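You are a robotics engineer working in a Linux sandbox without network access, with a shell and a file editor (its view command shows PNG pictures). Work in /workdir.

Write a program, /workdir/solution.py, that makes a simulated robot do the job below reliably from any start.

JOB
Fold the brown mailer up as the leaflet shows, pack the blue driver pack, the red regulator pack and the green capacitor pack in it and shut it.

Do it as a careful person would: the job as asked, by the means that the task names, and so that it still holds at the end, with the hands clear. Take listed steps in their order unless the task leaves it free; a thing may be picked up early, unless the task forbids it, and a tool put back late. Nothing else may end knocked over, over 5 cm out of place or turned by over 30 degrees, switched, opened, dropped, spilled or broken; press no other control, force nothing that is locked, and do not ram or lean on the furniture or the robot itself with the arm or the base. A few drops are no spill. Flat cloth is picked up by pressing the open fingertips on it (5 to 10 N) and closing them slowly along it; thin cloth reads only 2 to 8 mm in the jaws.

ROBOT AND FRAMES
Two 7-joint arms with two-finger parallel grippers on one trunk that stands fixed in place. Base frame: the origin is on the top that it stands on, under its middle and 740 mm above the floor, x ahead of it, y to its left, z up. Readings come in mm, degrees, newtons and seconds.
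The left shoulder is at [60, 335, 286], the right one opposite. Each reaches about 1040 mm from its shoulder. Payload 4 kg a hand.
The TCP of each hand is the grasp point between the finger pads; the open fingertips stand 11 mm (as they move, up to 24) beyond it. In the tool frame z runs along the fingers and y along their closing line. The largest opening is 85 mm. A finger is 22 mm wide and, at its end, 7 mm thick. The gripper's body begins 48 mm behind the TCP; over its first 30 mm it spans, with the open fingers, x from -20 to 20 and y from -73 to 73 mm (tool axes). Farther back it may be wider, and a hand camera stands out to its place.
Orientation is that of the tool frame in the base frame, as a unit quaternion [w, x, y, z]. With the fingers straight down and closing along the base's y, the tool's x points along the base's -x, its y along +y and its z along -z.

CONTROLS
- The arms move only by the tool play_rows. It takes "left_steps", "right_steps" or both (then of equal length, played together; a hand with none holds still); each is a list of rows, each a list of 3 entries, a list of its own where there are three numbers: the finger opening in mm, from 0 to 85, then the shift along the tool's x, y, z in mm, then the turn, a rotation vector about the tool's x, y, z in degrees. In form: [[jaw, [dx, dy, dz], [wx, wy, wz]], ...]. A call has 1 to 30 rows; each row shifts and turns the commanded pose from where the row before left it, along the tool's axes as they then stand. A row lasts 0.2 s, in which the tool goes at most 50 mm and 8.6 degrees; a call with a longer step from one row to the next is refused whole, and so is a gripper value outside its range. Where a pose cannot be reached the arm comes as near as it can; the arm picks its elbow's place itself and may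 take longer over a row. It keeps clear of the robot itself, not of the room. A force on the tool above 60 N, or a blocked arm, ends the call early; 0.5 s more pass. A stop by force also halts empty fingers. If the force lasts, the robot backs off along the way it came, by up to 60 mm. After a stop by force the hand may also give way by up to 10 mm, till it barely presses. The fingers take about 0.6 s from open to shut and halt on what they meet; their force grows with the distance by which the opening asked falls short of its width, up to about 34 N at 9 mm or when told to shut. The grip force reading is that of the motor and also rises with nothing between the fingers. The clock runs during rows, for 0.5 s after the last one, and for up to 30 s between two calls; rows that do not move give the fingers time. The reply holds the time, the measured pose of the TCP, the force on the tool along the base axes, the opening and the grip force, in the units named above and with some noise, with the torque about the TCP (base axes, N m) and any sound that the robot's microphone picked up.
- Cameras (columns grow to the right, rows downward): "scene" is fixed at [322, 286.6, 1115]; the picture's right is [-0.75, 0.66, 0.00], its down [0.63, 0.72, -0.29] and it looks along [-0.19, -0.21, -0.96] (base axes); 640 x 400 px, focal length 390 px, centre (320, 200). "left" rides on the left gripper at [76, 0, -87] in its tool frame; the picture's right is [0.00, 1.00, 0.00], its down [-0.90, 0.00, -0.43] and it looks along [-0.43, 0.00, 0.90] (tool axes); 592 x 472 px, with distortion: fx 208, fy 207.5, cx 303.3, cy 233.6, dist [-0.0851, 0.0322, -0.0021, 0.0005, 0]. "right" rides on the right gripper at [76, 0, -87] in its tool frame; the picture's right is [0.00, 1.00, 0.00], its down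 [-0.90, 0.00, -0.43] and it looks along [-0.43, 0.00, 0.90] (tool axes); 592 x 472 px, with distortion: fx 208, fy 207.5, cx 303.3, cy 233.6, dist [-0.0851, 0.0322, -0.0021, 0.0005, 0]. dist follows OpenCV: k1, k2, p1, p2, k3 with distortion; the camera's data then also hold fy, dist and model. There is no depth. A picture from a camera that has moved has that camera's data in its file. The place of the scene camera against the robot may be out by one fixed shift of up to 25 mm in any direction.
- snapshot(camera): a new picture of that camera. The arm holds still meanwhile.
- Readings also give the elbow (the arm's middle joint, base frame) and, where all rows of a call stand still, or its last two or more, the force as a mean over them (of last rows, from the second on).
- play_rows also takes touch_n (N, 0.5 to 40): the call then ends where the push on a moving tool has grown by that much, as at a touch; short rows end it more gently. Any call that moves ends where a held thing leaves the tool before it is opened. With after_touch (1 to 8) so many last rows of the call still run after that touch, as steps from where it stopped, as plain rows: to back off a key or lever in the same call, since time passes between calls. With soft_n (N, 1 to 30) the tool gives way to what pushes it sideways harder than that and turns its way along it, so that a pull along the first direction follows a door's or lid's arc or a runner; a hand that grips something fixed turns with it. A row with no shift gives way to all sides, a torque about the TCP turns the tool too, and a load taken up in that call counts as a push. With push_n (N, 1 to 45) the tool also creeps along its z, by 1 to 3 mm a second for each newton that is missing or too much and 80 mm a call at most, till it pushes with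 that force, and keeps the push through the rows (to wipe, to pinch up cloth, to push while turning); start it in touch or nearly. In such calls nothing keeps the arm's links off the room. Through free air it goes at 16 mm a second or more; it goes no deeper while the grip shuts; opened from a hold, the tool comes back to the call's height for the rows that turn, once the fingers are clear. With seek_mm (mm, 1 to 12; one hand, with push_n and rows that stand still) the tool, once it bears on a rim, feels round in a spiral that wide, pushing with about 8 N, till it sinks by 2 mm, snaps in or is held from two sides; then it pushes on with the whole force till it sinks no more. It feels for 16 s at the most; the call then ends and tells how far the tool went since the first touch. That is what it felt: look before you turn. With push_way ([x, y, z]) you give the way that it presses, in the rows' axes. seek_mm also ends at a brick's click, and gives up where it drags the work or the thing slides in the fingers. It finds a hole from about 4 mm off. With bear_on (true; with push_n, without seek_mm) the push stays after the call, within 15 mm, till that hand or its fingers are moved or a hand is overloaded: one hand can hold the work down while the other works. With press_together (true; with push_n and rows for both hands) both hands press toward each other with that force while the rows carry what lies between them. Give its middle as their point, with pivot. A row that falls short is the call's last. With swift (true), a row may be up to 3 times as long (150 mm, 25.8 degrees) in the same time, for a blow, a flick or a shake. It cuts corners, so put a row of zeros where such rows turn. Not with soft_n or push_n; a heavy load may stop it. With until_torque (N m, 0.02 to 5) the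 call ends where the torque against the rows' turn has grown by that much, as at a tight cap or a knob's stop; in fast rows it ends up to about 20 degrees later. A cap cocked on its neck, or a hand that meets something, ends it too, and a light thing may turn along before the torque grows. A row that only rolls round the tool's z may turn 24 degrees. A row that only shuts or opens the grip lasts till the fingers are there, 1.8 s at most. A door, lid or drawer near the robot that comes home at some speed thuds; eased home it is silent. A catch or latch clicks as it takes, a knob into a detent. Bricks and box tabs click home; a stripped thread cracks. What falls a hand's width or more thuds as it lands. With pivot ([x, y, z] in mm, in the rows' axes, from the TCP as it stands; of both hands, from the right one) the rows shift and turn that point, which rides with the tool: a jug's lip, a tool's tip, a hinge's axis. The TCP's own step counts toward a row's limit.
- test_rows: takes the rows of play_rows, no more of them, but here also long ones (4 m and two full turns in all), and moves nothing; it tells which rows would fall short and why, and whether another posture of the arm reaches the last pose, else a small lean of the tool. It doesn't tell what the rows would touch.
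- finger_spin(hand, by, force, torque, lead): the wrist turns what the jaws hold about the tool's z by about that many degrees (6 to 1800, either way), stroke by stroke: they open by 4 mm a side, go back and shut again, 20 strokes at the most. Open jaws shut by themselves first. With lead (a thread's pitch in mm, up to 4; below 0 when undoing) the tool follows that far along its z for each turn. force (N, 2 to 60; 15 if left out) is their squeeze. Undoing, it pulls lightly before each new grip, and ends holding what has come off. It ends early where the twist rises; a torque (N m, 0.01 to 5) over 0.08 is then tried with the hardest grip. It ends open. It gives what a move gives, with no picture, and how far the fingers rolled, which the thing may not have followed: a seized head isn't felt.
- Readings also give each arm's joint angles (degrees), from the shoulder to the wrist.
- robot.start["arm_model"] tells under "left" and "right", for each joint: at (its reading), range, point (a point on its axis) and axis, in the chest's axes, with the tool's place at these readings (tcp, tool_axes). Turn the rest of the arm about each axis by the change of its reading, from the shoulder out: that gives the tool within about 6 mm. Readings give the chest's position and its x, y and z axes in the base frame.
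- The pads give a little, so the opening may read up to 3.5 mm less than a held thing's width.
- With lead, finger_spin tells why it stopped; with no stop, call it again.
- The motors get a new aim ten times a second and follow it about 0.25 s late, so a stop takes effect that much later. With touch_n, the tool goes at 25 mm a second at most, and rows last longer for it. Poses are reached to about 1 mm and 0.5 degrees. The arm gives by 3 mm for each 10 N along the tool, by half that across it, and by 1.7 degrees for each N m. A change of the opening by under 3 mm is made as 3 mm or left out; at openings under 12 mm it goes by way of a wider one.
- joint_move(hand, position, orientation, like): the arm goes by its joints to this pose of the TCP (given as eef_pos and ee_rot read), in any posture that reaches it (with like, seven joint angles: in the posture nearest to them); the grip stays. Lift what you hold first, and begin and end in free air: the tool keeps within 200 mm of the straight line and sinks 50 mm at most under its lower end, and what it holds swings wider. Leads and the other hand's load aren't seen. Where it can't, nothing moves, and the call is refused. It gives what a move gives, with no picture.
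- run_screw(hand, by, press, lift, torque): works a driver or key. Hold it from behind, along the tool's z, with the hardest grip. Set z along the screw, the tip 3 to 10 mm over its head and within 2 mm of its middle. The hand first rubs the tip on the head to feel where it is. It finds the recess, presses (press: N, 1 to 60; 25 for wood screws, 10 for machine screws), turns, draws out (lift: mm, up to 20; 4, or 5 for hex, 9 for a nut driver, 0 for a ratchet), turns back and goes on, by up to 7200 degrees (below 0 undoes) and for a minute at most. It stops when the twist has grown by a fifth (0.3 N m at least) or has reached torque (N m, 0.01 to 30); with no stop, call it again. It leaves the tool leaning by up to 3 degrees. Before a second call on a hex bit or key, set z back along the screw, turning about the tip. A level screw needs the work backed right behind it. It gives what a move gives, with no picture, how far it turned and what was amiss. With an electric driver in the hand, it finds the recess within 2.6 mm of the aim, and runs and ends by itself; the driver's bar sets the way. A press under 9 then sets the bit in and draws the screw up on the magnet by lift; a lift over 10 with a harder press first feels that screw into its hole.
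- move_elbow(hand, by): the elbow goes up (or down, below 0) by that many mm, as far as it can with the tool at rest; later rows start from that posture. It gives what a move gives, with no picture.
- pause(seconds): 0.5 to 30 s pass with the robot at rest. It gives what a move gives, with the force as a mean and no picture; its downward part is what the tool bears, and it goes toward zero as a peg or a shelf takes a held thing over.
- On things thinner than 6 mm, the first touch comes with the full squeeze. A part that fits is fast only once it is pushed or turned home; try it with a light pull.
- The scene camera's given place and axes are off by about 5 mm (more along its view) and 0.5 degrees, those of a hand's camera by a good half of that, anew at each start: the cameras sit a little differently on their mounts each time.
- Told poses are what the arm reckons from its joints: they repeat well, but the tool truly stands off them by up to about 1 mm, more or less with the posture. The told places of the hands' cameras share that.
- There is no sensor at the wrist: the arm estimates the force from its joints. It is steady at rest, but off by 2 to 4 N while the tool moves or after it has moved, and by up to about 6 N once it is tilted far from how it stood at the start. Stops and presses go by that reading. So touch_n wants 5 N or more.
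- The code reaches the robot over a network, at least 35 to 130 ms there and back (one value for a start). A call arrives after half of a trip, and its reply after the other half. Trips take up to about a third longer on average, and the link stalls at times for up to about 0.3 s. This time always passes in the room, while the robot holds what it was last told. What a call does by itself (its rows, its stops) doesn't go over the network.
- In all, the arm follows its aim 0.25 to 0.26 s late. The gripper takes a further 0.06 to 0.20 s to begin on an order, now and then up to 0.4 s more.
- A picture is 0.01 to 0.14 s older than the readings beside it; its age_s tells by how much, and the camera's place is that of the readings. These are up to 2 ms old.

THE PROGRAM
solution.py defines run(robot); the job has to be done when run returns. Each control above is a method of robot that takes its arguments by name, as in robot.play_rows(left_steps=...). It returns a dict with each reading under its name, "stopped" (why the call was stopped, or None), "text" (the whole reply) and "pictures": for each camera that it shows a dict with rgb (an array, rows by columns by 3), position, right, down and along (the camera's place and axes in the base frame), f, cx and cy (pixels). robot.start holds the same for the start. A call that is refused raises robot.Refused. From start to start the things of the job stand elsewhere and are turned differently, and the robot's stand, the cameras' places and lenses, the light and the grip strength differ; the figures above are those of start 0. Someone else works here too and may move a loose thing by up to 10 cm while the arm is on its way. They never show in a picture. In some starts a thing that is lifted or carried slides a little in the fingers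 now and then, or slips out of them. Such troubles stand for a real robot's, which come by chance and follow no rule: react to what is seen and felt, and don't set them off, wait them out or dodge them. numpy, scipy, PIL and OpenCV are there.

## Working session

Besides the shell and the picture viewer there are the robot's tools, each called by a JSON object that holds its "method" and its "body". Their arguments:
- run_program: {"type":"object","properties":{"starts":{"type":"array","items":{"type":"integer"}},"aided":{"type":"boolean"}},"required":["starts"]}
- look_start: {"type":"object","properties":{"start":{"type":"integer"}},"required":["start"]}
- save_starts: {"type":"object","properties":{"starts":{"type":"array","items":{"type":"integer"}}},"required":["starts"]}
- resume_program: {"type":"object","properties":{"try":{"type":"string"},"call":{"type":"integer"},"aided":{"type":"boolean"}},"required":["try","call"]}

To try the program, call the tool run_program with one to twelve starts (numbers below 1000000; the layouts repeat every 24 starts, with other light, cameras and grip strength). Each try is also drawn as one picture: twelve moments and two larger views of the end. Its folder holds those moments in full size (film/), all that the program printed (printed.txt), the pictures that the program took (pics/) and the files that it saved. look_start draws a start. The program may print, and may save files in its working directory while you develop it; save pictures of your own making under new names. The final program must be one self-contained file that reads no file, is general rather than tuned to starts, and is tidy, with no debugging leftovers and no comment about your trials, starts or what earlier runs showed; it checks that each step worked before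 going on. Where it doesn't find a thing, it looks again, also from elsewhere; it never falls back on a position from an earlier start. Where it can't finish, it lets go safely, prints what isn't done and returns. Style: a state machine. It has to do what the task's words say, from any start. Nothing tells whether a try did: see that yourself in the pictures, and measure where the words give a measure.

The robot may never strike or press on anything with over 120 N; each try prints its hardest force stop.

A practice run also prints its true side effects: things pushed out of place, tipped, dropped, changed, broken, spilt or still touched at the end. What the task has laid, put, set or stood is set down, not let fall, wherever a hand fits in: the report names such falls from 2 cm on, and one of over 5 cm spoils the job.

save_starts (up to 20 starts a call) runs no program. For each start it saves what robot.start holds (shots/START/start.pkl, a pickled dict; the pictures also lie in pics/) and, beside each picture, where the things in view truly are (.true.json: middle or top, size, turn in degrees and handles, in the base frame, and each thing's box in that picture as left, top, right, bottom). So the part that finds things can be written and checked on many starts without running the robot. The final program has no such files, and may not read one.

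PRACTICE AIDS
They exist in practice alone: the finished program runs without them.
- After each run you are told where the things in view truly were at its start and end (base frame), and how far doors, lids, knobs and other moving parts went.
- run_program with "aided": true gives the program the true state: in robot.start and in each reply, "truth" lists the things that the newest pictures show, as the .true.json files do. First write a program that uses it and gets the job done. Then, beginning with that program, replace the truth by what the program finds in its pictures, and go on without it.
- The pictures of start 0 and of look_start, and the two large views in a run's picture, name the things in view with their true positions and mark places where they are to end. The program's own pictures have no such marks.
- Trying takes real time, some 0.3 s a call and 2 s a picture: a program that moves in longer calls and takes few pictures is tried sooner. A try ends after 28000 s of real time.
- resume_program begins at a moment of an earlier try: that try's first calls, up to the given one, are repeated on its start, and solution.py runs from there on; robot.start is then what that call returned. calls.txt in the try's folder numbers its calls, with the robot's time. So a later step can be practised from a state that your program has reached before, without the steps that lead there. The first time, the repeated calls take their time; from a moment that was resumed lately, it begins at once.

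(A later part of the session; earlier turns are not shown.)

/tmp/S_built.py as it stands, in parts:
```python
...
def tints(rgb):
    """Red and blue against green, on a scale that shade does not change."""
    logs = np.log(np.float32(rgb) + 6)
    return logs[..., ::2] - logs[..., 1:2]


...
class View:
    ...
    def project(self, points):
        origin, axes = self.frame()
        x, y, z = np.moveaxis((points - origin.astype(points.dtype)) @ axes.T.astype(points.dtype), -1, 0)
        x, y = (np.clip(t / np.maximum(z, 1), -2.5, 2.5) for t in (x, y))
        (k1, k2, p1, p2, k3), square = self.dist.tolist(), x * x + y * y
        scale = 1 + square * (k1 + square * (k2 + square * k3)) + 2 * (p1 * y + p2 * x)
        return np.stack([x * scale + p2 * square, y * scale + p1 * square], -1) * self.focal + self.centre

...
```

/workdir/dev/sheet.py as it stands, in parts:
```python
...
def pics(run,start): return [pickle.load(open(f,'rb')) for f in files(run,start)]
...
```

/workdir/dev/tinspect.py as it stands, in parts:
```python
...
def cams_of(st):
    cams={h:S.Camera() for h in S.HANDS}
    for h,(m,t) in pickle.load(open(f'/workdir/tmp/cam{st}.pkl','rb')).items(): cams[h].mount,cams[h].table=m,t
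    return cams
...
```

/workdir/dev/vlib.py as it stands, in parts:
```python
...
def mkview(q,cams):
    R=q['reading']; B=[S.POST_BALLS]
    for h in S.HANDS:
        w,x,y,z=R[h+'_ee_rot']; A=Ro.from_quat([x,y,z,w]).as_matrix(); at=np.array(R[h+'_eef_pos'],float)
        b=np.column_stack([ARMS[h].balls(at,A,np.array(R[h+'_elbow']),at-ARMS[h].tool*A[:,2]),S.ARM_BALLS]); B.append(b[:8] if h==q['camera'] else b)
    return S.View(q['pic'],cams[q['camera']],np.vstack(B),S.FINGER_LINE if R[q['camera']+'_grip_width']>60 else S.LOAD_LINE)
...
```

View /workdir/tmp/a.png

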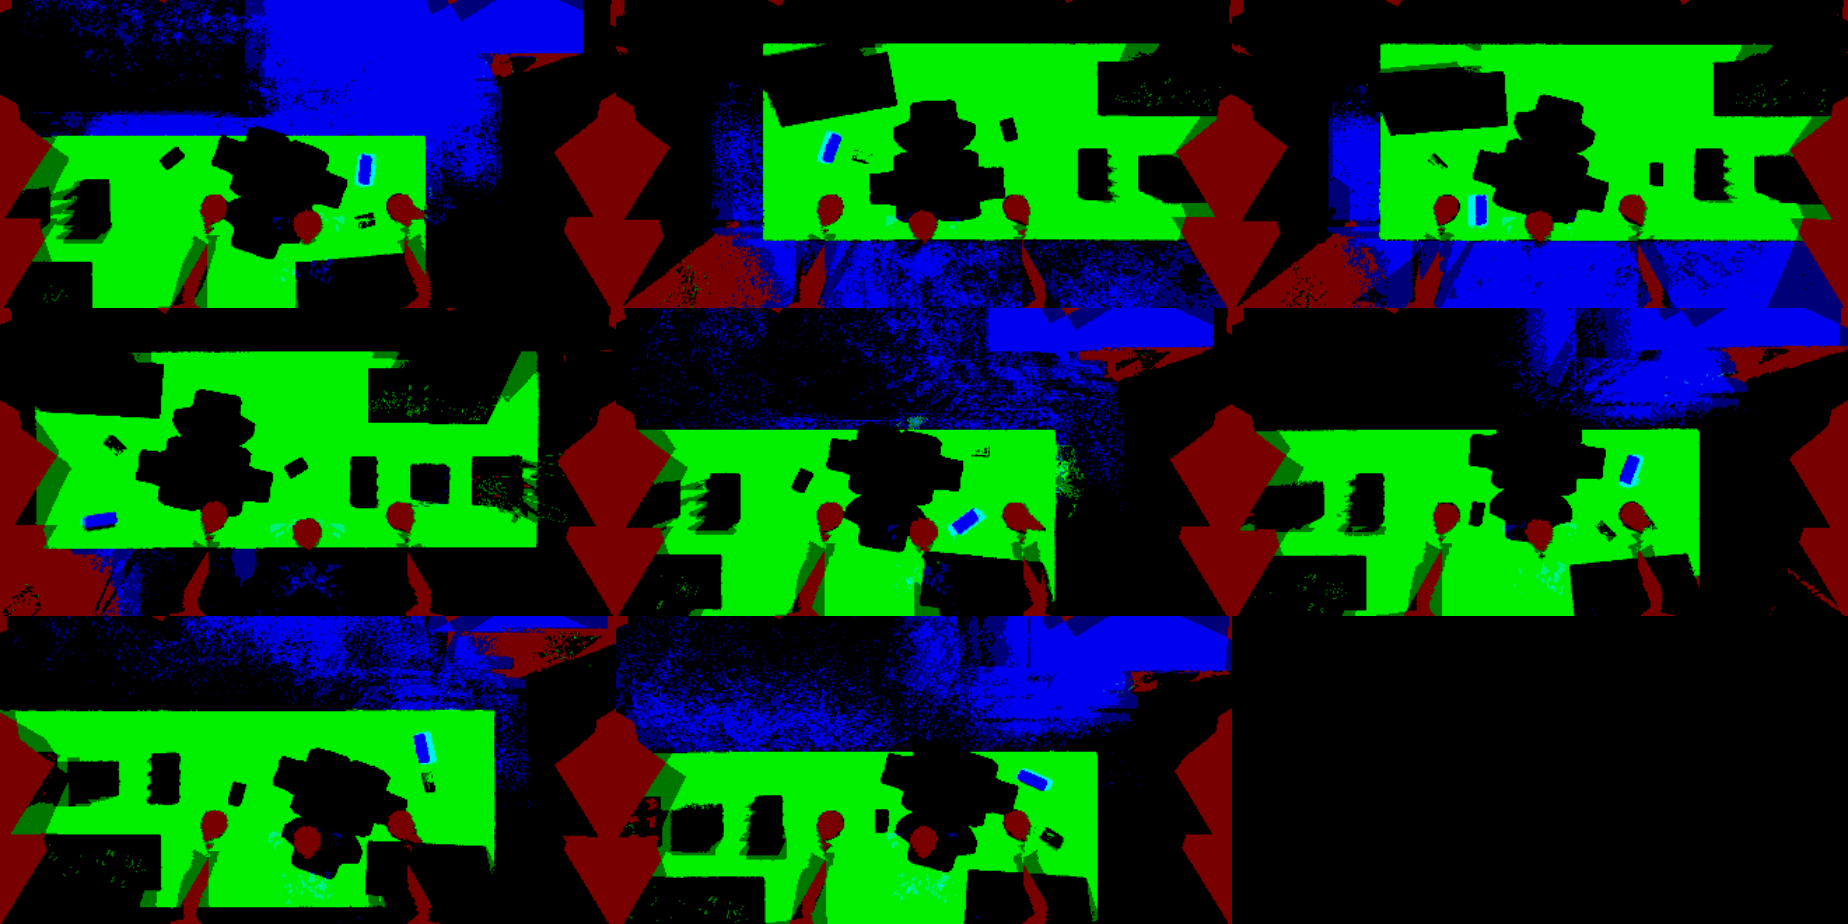

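```bash
cd /workdir; dev/py - <<'E'
from tinspect import *
np.set_printoptions(precision=2)
for st in (0,1,2,4,8,16,21,22):
    P=pics('044',st)[:16]; cams=cams_of(st); V=[mkview(q,cams) for q in P]
    G=np.array([(x,y,0) for x in (range(680,760,10) if st in(1,2,4) else range(560,700,10)) for y in range(-300,100 if st in(1,2) else 300,10)],np.float32); A=[]
    for v in V:
        uv=np.rint(v.project(G)).astype(int); ok=(uv>=0).all(1)&(uv<(592,472)).all(1); uv=uv[ok]; uv=uv[v.clear[uv[:,1],uv[:,0]]]
        A.append(np.column_stack([v.tints[uv[:,1],uv[:,0]]-v.camera.table,v.images['rgb'][uv[:,1],uv[:,0],1]]))
    A=np.vstack(A); print(st,*[np.percentile(A[:,k],(10,50,90)) for k in range(3)],np.percentile(A[:,1]-A[:,0],(10,50,90)))
E
```

```text
0 [0.05 0.13 0.14] [0.2  0.21 0.33] [ 36. 127. 142.] [0.06 0.08 0.29]
1 [0.22 0.23 0.25] [-0.    0.02  0.05] [73.  82.  99.2] [-0.24 -0.21 -0.18]
2 [0.22 0.23 0.24] [0.   0.01 0.03] [66. 74. 79.] [-0.23 -0.22 -0.21]
4 [0.22 0.23 0.25] [-0.    0.01  0.04] [64. 74. 83.] [-0.23 -0.21 -0.2 ]
8 [0.11 0.12 0.14] [0.19 0.2  0.21] [ 44. 127. 143.] [0.06 0.07 0.09]
16 [0.12 0.15 0.16] [0.17 0.19 0.21] [ 80. 137. 174.] [0.02 0.03 0.08]
21 [0.11 0.13 0.14] [0.19 0.2  0.21] [ 91. 132. 146.] [0.06 0.07 0.09]
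22 [0.12 0.13 0.15] [0.19 0.2  0.21] [ 81. 142. 161.] [0.05 0.07 0.09]
```

```bash
cd /workdir; wc -l dev/*.py; ls runs | tail -5
```

```text
   149 dev/a_geom.py
   107 dev/b_kin.py
     5 dev/build.py
    90 dev/c_model.py
    50 dev/clear.py
    99 dev/d_bot.py
   284 dev/e_vision.py
     4 dev/ed.py
   332 dev/f_ops.py
   293 dev/g_plan.py
   315 dev/h_job.py
   140 dev/i_steps.py
    78 dev/lib0.py
    17 dev/maps.py
    29 dev/maps2.py
    83 dev/mock.py
    27 dev/offclear.py
    35 dev/offplan.py
    12 dev/post.py
    16 dev/rooms.py
   113 dev/run.py
     8 dev/sheet.py
    26 dev/tcol.py
    30 dev/tinspect.py
    26 dev/toutline.py
    20 dev/tsurvey.py
    15 dev/vis0.py
    29 dev/vlib.py
   117 dev/x.py
  2549 total
044_start8
045_start22
046_start8
047_start8
048_start8
```

```bash
cd /workdir; cat dev/a_geom.py dev/b_kin.py dev/c_model.py
```

```text
import re
from itertools import groupby, product

import cv2
import numpy as np
from scipy import ndimage, sparse
from scipy.sparse.csgraph import dijkstra
from scipy.spatial import cKDTree
from scipy.spatial.transform import Rotation

HANDS = ("left", "right")
OTHER = {"left": "right", "right": "left"}
SIDE = {"left": 1, "right": -1}
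EX, EY, EZ = np.eye(3)


# ---------------------------------------------------------------- geometry

def vec(*values):
    return np.array(values, float)


def unit(v):
    return np.asarray(v, float) / np.linalg.norm(v)


def dot(a, b):
    return a[..., 0] * b[..., 0] + a[..., 1] * b[..., 1] + a[..., 2] * b[..., 2]


def turn(axis, degrees):
    return Rotation.from_rotvec(unit(axis) * np.radians(degrees)).as_matrix()


def cos(degrees):
    return np.cos(np.radians(degrees))


def sin(degrees):
    return np.sin(np.radians(degrees))


def wrap(degrees):
    return degrees - 360.0 * np.rint(degrees / 360.0)


def upright(camera_side):
    """Tool orientation with the fingers straight down and the camera on the given side."""
    x = unit([camera_side[0], camera_side[1], 0.0])
    return np.column_stack([x, np.cross(-EZ, x), -EZ])


def lean(toward, degrees):
    """Rotation that tips the wrist of an upright hand toward a level direction."""
    return turn(np.cross(EZ, toward), degrees)


class Place:
    """A frame lying on the table: origin and turn about the vertical."""

    def __init__(self, x, y, yaw):
        self.x, self.y, self.yaw = float(x), float(y), float(yaw)
        self.origin = vec(x, y, 0)
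        self.axes = turn(EZ, yaw)

    def to_base(self, points):
        return np.asarray(points, float) @ self.axes.T + self.origin

    def from_base(self, points):
        return (np.asarray(points, float) - self.origin) @ self.axes

    def poses(self, path):
        return [Pose(self.to_base(p.at), self.axes @ p.axes, p.jaw, p.rows) for p in path]

    def __repr__(self):
        return f"({self.x:.1f}, {self.y:.1f}, {self.yaw:.1f} deg)"


class Pose:
    """A waypoint of a hand: TCP, tool axes, opening, and the least number of rows to get there."""

    def __init__(self, at, axes, jaw, rows=1):
        self.at, self.axes, self.jaw, self.rows = np.asarray(at, float), axes, float(jaw), rows

    def moved(self, shift=(0, 0, 0), jaw=None, rows=1):
        return Pose(self.at + np.asarray(shift, float), self.axes, self.jaw if jaw is None else jaw, rows)

    def back(self, distance, jaw=None, rows=1):
        return self.moved(-distance * self.axes[:, 2], jaw, rows)

    def raised(self, height):
        return self.moved((0, 0, max(0.0, height - self.at[2])))

    def swung(self, axis, centre, degrees, rows=1):
        spin = turn(axis, degrees)
        return Pose(centre + spin @ (self.at - centre), spin @ self.axes, self.jaw, rows)

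    def kept(self, seconds):
        return self.moved(rows=round(5 * seconds))


FINGER_HALF_WIDTH = 11.0
FINGER_THICKNESS = 7.5


def tip_reach(jaw):
    """How far the fingertips stand beyond the TCP at this opening."""
    return np.sqrt(57.15 ** 2 - (jaw / 2 - 5.3) ** 2) - 32.9


def tip_corners(axes, jaw, finger=None):
    """Corners of the fingertips' ends from the TCP; `finger` is a direction that picks one of the two."""
    sides = (-1, 1) if finger is None else (np.sign(axes[:, 1] @ finger),)
    corners = [(sx * FINGER_HALF_WIDTH, sy * (jaw / 2 + t), tip_reach(jaw))
               for sx in (-1, 1) for sy in sides for t in (0, FINGER_THICKNESS)]
    return np.array(corners) @ axes.T


def tip_at(point, axes, jaw=0.0, toward=(), finger=None, rows=1):
    """The pose that puts the middle of the fingertip at `point`, or, along each of the
    mutually square directions in `toward`, its foremost corner."""
    corners = tip_corners(axes, jaw, finger)
    offset = corners.mean(0)
    for direction in toward:
        offset = offset + direction * ((corners @ direction).max() - offset @ direction)
    return Pose(np.asarray(point, float) - offset, axes, jaw, rows)


def angle_between(a, b):
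    return np.degrees(np.arccos(np.clip((np.sum(a.axes * b.axes) - 1) / 2, -1, 1)))


def between(a, b, share):
    spin = Rotation.from_matrix(a.axes.T @ b.axes).as_rotvec()
    return Pose(a.at + share * (b.at - a.at), a.axes @ Rotation.from_rotvec(share * spin).as_matrix(),
                a.jaw + share * (b.jaw - a.jaw))


def spread(start, path, step, swing):
    """The path cut into steps of at most `step` mm and `swing` degrees."""
    poses = []
    for goal in path:
        angle = angle_between(start, goal)
        count = int(max(goal.rows, np.ceil(np.linalg.norm(goal.at - start.at) / step), np.ceil(angle / swing)))
        for i in range(1, count + 1):
            poses.append(between(start, goal, i / count).moved(jaw=goal.jaw))
        start = goal
    return poses



# ---------------------------------------------------------------- arm model

SWIVELS = np.float32([0, -15, 15, -30, 30])
HAND_BALLS = np.float32([(0, 0, -250, 48), (0, 0, -200, 48), (0, 0, -155, 46), (-12, 0, -105, 46), (65, 0, -160, 42),
                         (72, 0, -105, 34), (0, 40, -65, 30), (0, -40, -65, 30), (0, 0, -30, 28), (0, 0, 8, 15)])
ARM_BALLS = np.float32([*[55] * 4, *[50] * 4, *HAND_BALLS[:, 3]])


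def bearing(y, x):
    return np.degrees(np.arctan2(y, x))


def unwound(angles, period):
    """Angles along the last axis with their jumps by whole periods taken out."""
    jumps = np.rint(np.diff(angles, prepend=angles[..., :1]) / period)
    return angles - period * np.cumsum(jumps, -1)


class Arm:
    """Shoulder-elbow-wrist model of one arm, for choosing among ways to do a step."""

    def __init__(self, hand, start):
        model = start["arm_model"][hand]
        points = np.array(model["point"]) + np.array(start["chest position"])
        tcp = np.array(model["tcp"]) + np.array(start["chest position"])
        self.hand = hand
        self.shoulder = np.float32([points[0][0], points[0][1], points[1][2]])
        self.upper, self.fore, self.tool = (float(np.linalg.norm(b - a)) for a, b in
                                            ((points[1], points[3]), (points[3], points[5]), (points[5], tcp)))
        self.limits = [float(high) for _, high in model["range"]]
        self.mirror = -float(np.sign(model["axis"][0][2]))
        x, y, _ = np.array(model["tool_axes"]) @ (points[5] - points[3])
        self.roll_zero = 90.0 * round((model["at"][6] * self.mirror - bearing(y, -x)) / 90.0 + 2 * (model["at"][5] < 0))

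    def follow(self, at, axes):
        """For m paths of n poses each: the least slack to the joints' limits (degrees) with the best
        swivel of the elbow, and the joint angles, elbows and wrists along the way."""
        at, axes = np.float32(at), np.float32(axes)
        wrist = at - self.tool * axes[..., 2]
        reach = np.sqrt(dot(wrist - self.shoulder, wrist - self.shoulder))
        along = (wrist - self.shoulder) / reach[..., None]
        left = np.stack([-along[..., 1], along[..., 0], 0 * reach], -1) / np.hypot(along[..., :1], along[..., 1:2])
        up = np.cross(along, left)
        first, second = (np.arccos(np.clip((a ** 2 + reach ** 2 - b ** 2) / (2 * a * reach), -1, 1))
                         for a, b in ((self.upper, self.fore), (self.fore, self.upper)))
        bend, c, s = np.degrees(first + second), np.cos(second), np.sin(second)
        rise, sway = cos(SWIVELS)[:, None, None], sin(SWIVELS)[:, None, None]
        x, y, z = ([dot(axes[..., i], way) for way in (along, up, left)] for i in range(3))
        fore_x, fore_y, fore_z = (c * t[0] - s * (rise * t[1] + sway * t[2]) for t in (x, y, z))
        plain = bearing(rise * z[2] - sway * z[1], -c * (rise * z[1] + sway * z[2]) - s * z[0])
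        roll = unwound(plain, 180)
        roll -= 180 * np.sign(roll[..., :1]) * (np.abs(roll[..., :1]) > 125)
        flips = np.rint((roll - plain) / 180)
        pitch = np.degrees(np.arccos(np.clip(fore_z, -1, 1)))
        spin = unwound(wrap(bearing(fore_y, -fore_x) + self.roll_zero + 180 * flips), 360)
        slack = np.minimum.reduce([self.limits[4] - np.abs(roll), self.limits[5] - pitch, self.limits[6] - np.abs(spin),
                                   75 - np.abs(np.diff(roll, prepend=roll[..., :1]))]).min(2)
        slack = np.minimum(slack, np.minimum(2 * (self.limits[3] - bend), bend - 10).min(1)) - np.abs(SWIVELS)[:, None] / 4
        best = np.minimum(slack, 25).argmax(0)
        pick = best, np.arange(len(at))
        out = rise[best] * up + sway[best] * left
        upper = np.cos(first)[..., None] * along + np.sin(first)[..., None] * out
        joints = np.stack([*self.shoulder_joints(upper, np.cross(out, along)), bend, self.mirror * roll[pick],
                           pitch[pick] * (1 - 2 * (flips[pick] % 2)), self.mirror * spin[pick]], -1)
        return slack[pick], joints, self.shoulder + self.upper * upper, wrist

    def shoulder_joints(self, upper, hinge):
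        """The first three joint angles, from the directions of the upper arm and of the elbow's axis."""
        across = upper[..., 0] * hinge[..., 1] - upper[..., 1] * hinge[..., 0]
        sign = np.where(across < 0, -1, 1)
        return (-self.mirror * bearing(sign * upper[..., 1], sign * upper[..., 0]),
                sign * np.degrees(np.arccos(np.clip(upper[..., 2], -1, 1))),
                self.mirror * bearing(sign * hinge[..., 2], sign * across))

    def balls(self, at, axes, elbow, wrist):
        """Centres of the balls (radii in ARM_BALLS) that cover the arm and its hand."""
        upper = [self.shoulder + share * (elbow - self.shoulder) for share in (0.4, 0.6, 0.8, 1.0)]
        fore = [elbow + share * (wrist - elbow) for share in (0.25, 0.5, 0.75, 1.0)]
        hand = at[..., None, :] + HAND_BALLS[:, :3] @ np.swapaxes(axes, -1, -2)
        return np.concatenate([np.stack(upper + fore, -2), hand], -2, dtype=np.float32)


def postures(joints):
    """This posture, its twin with the shoulder turned half round, and one with the elbow straight up;
    first the one that leaves the shoulder most room on the way down."""
    first, second, third = joints[:3]
    twin, level = [wrap(first + 180), -second, wrap(third + 180)], [first - third, second, 0]
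    order = [twin, level, joints[:3]] if second < 0 and abs(third) > 40 else [joints[:3], level, twin]
    return [np.concatenate([shoulder, joints[3:]]) for shoulder in order]


def sampled(path):
    """Places and axes along a path, at fairly even steps and at its lowest and most leaning."""
    poses, dense = path[:1], spread(path[0], [p.moved() for p in path[1:]], 110.0, 20.0)
    marked = [min(dense, key=lambda p: p.at[2]), max(dense, key=lambda p: p.axes[2, 2]), dense[-1]]
    for pose in dense:
        if pose in marked or np.linalg.norm(pose.at - poses[-1].at) / 40 + angle_between(pose, poses[-1]) / 12 > 1:
            poses.append(pose)
    return np.array([p.at for p in poses]), np.array([p.axes for p in poses])


def gap(centres, radii, other_centres, other_radii):
    """Least distance between two sets of balls, over the last two axes of each."""
    apart = np.sqrt(sum((centres[..., :, None, i] - other_centres[..., None, :, i]) ** 2 for i in range(3)))
    return (apart - radii[:, None] - other_radii).min((-1, -2))


# ---------------------------------------------------------------- the mailer
# Its frame: origin under the middle of the bottom, x along the length, y toward the lid.

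CARD = 3.0
HALF_LENGTH, HALF_WIDTH, WALL = 98.0, 59.0, 67.0
EAR_CREASE, WING_CREASE = 95.0, 87.0
WALL_TOP, INNER_WALL, SIDE_END = 7.0, 65.0, 237.0
LID, FLAP = 115.0, 62.0
SIDE_PANELS = ("outer", "top", "inner")


def mirrored(half):
    return half + [(-x, y) for x, y in reversed(half)]


def mailer_panels():
    """name: (parent, point on the crease, way from the crease into the panel, flat outline)"""
    panels = {
        "bottom": (None, (0, 0), (0, 1), mirrored([(98, -59), (98, 59)])),
        "front": ("bottom", (0, -59), (0, -1),
                  mirrored([(4, -115), (9, -119), (12, -126), (95, -126), (95, -59)])),
        "back": ("bottom", (0, 59), (0, 1), mirrored([(95, 59), (95, 126)])),
        "lid": ("back", (0, 126), (0, 1), mirrored([(87, 126), (87, 241)])),
        "flap": ("lid", (0, 241), (0, 1), mirrored([(83, 241), (83, 280), (80, 292), (72, 300), (60, 303)])),
    }
    for s in (1, -1):
        for name, parent, crease, outline in (
                ("front ear", "front", 95, [(95, -61), (150, -61), (150, -108.5), (124, -123), (95, -123)]),
                ("back ear", "back", 95, [(95, 61), (150, 61), (150, 108.5), (124, 123), (95, 123)]),
                ("outer", "bottom", 98, [(98, -60.5), (165, -60.5), (165, 60.5), (98, 60.5)]),
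                ("top", ("outer", s), 165, [(165, -56), (172, -56), (172, 56), (165, 56)]),
                ("inner", ("top", s), 172, [(172, -56), (237, -54), (237, -42), (239, -42), (239, -20), (237, -20),
                                            (237, 20), (239, 20), (239, 42), (237, 42), (237, 54), (172, 56)]),
                ("wing", "lid", 87, [(87, 129), (102, 132), (116, 141), (132, 159), (145, 179), (145, 214), (87, 235)])):
            panels[name, s] = (parent, (s * crease, 0), (s, 0), [(s * x, y) for x, y in outline])
    return panels


PANELS = mailer_panels()


def panel_frames(angles, panels=PANELS):
    """For each panel the turn and shift that take it from the flat blank to where it stands."""
    frames = {"bottom": (np.eye(3), np.zeros(3))}
    for name, (parent, point, way, _) in panels.items():
        if parent is not None:
            fold = cv2.Rodrigues(np.radians(angles.get(name, 0.0)) * vec(way[1], -way[0], 0))[0]
            pivot = vec(*point, CARD / 2)
            axes, shift = frames[parent]
            frames[name] = (axes @ fold, axes @ (pivot - fold @ pivot) + shift)
    return frames


def on_panel(angles, name, x, y, z=CARD / 2):
    axes, shift = panel_frames(angles)[name]
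    return axes @ vec(x, y, z) + shift


def panel_points(outline, step):
    """Points along a panel's outline and over its face."""
    corners = np.array(outline, np.float32)
    points = [p for a, b in zip(corners, np.roll(corners, -1, 0))
              for p in np.linspace(a, b, int(np.linalg.norm(b - a) / step) + 1, endpoint=False)]
    xs, ys = (np.arange(low + step, high - step / 2, 1.5 * step) for low, high in zip(corners.min(0), corners.max(0)))
    points += [(x, y) for x in xs for y in ys if cv2.pointPolygonTest(corners, (float(x), float(y)), False) > 0]
    return np.column_stack([points, np.full(len(points), CARD / 2)])


PANEL_POINTS = {name: panel_points(panel[3], 30) for name, panel in PANELS.items()}


def mailer_points(angles):
    frames = panel_frames(angles)
    return np.vstack([points @ frames[name][0].T + frames[name][1] for name, points in PANEL_POINTS.items()])


PACKS = {"red": vec(75, 46, 22), "green": vec(70, 36, 22), "blue": vec(100, 40, 22)}


def carton_panels(size):
    """A pack as a small folded carton; all its creases stand square."""
    x, y, high = (size - CARD) * (0.5, 0.5, 1)
    panels = {"bottom": (None, (0, 0), (0, 1), mirrored([(x, -y), (x, y)]))}
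    for s in (1, -1):
        panels["side", s] = ("bottom", (0, s * y), (0, s), mirrored([(x, s * y), (x, s * (y + high))]))
        panels["end", s] = ("bottom", (s * x, 0), (s, 0), [(s * x, -y), (s * (x + high), -y), (s * (x + high), y), (s * x, y)])
    panels["top"] = (("side", 1), (0, y + high), (0, 1), mirrored([(x, y + high), (x, 3 * y + high)]))
    return panels
```

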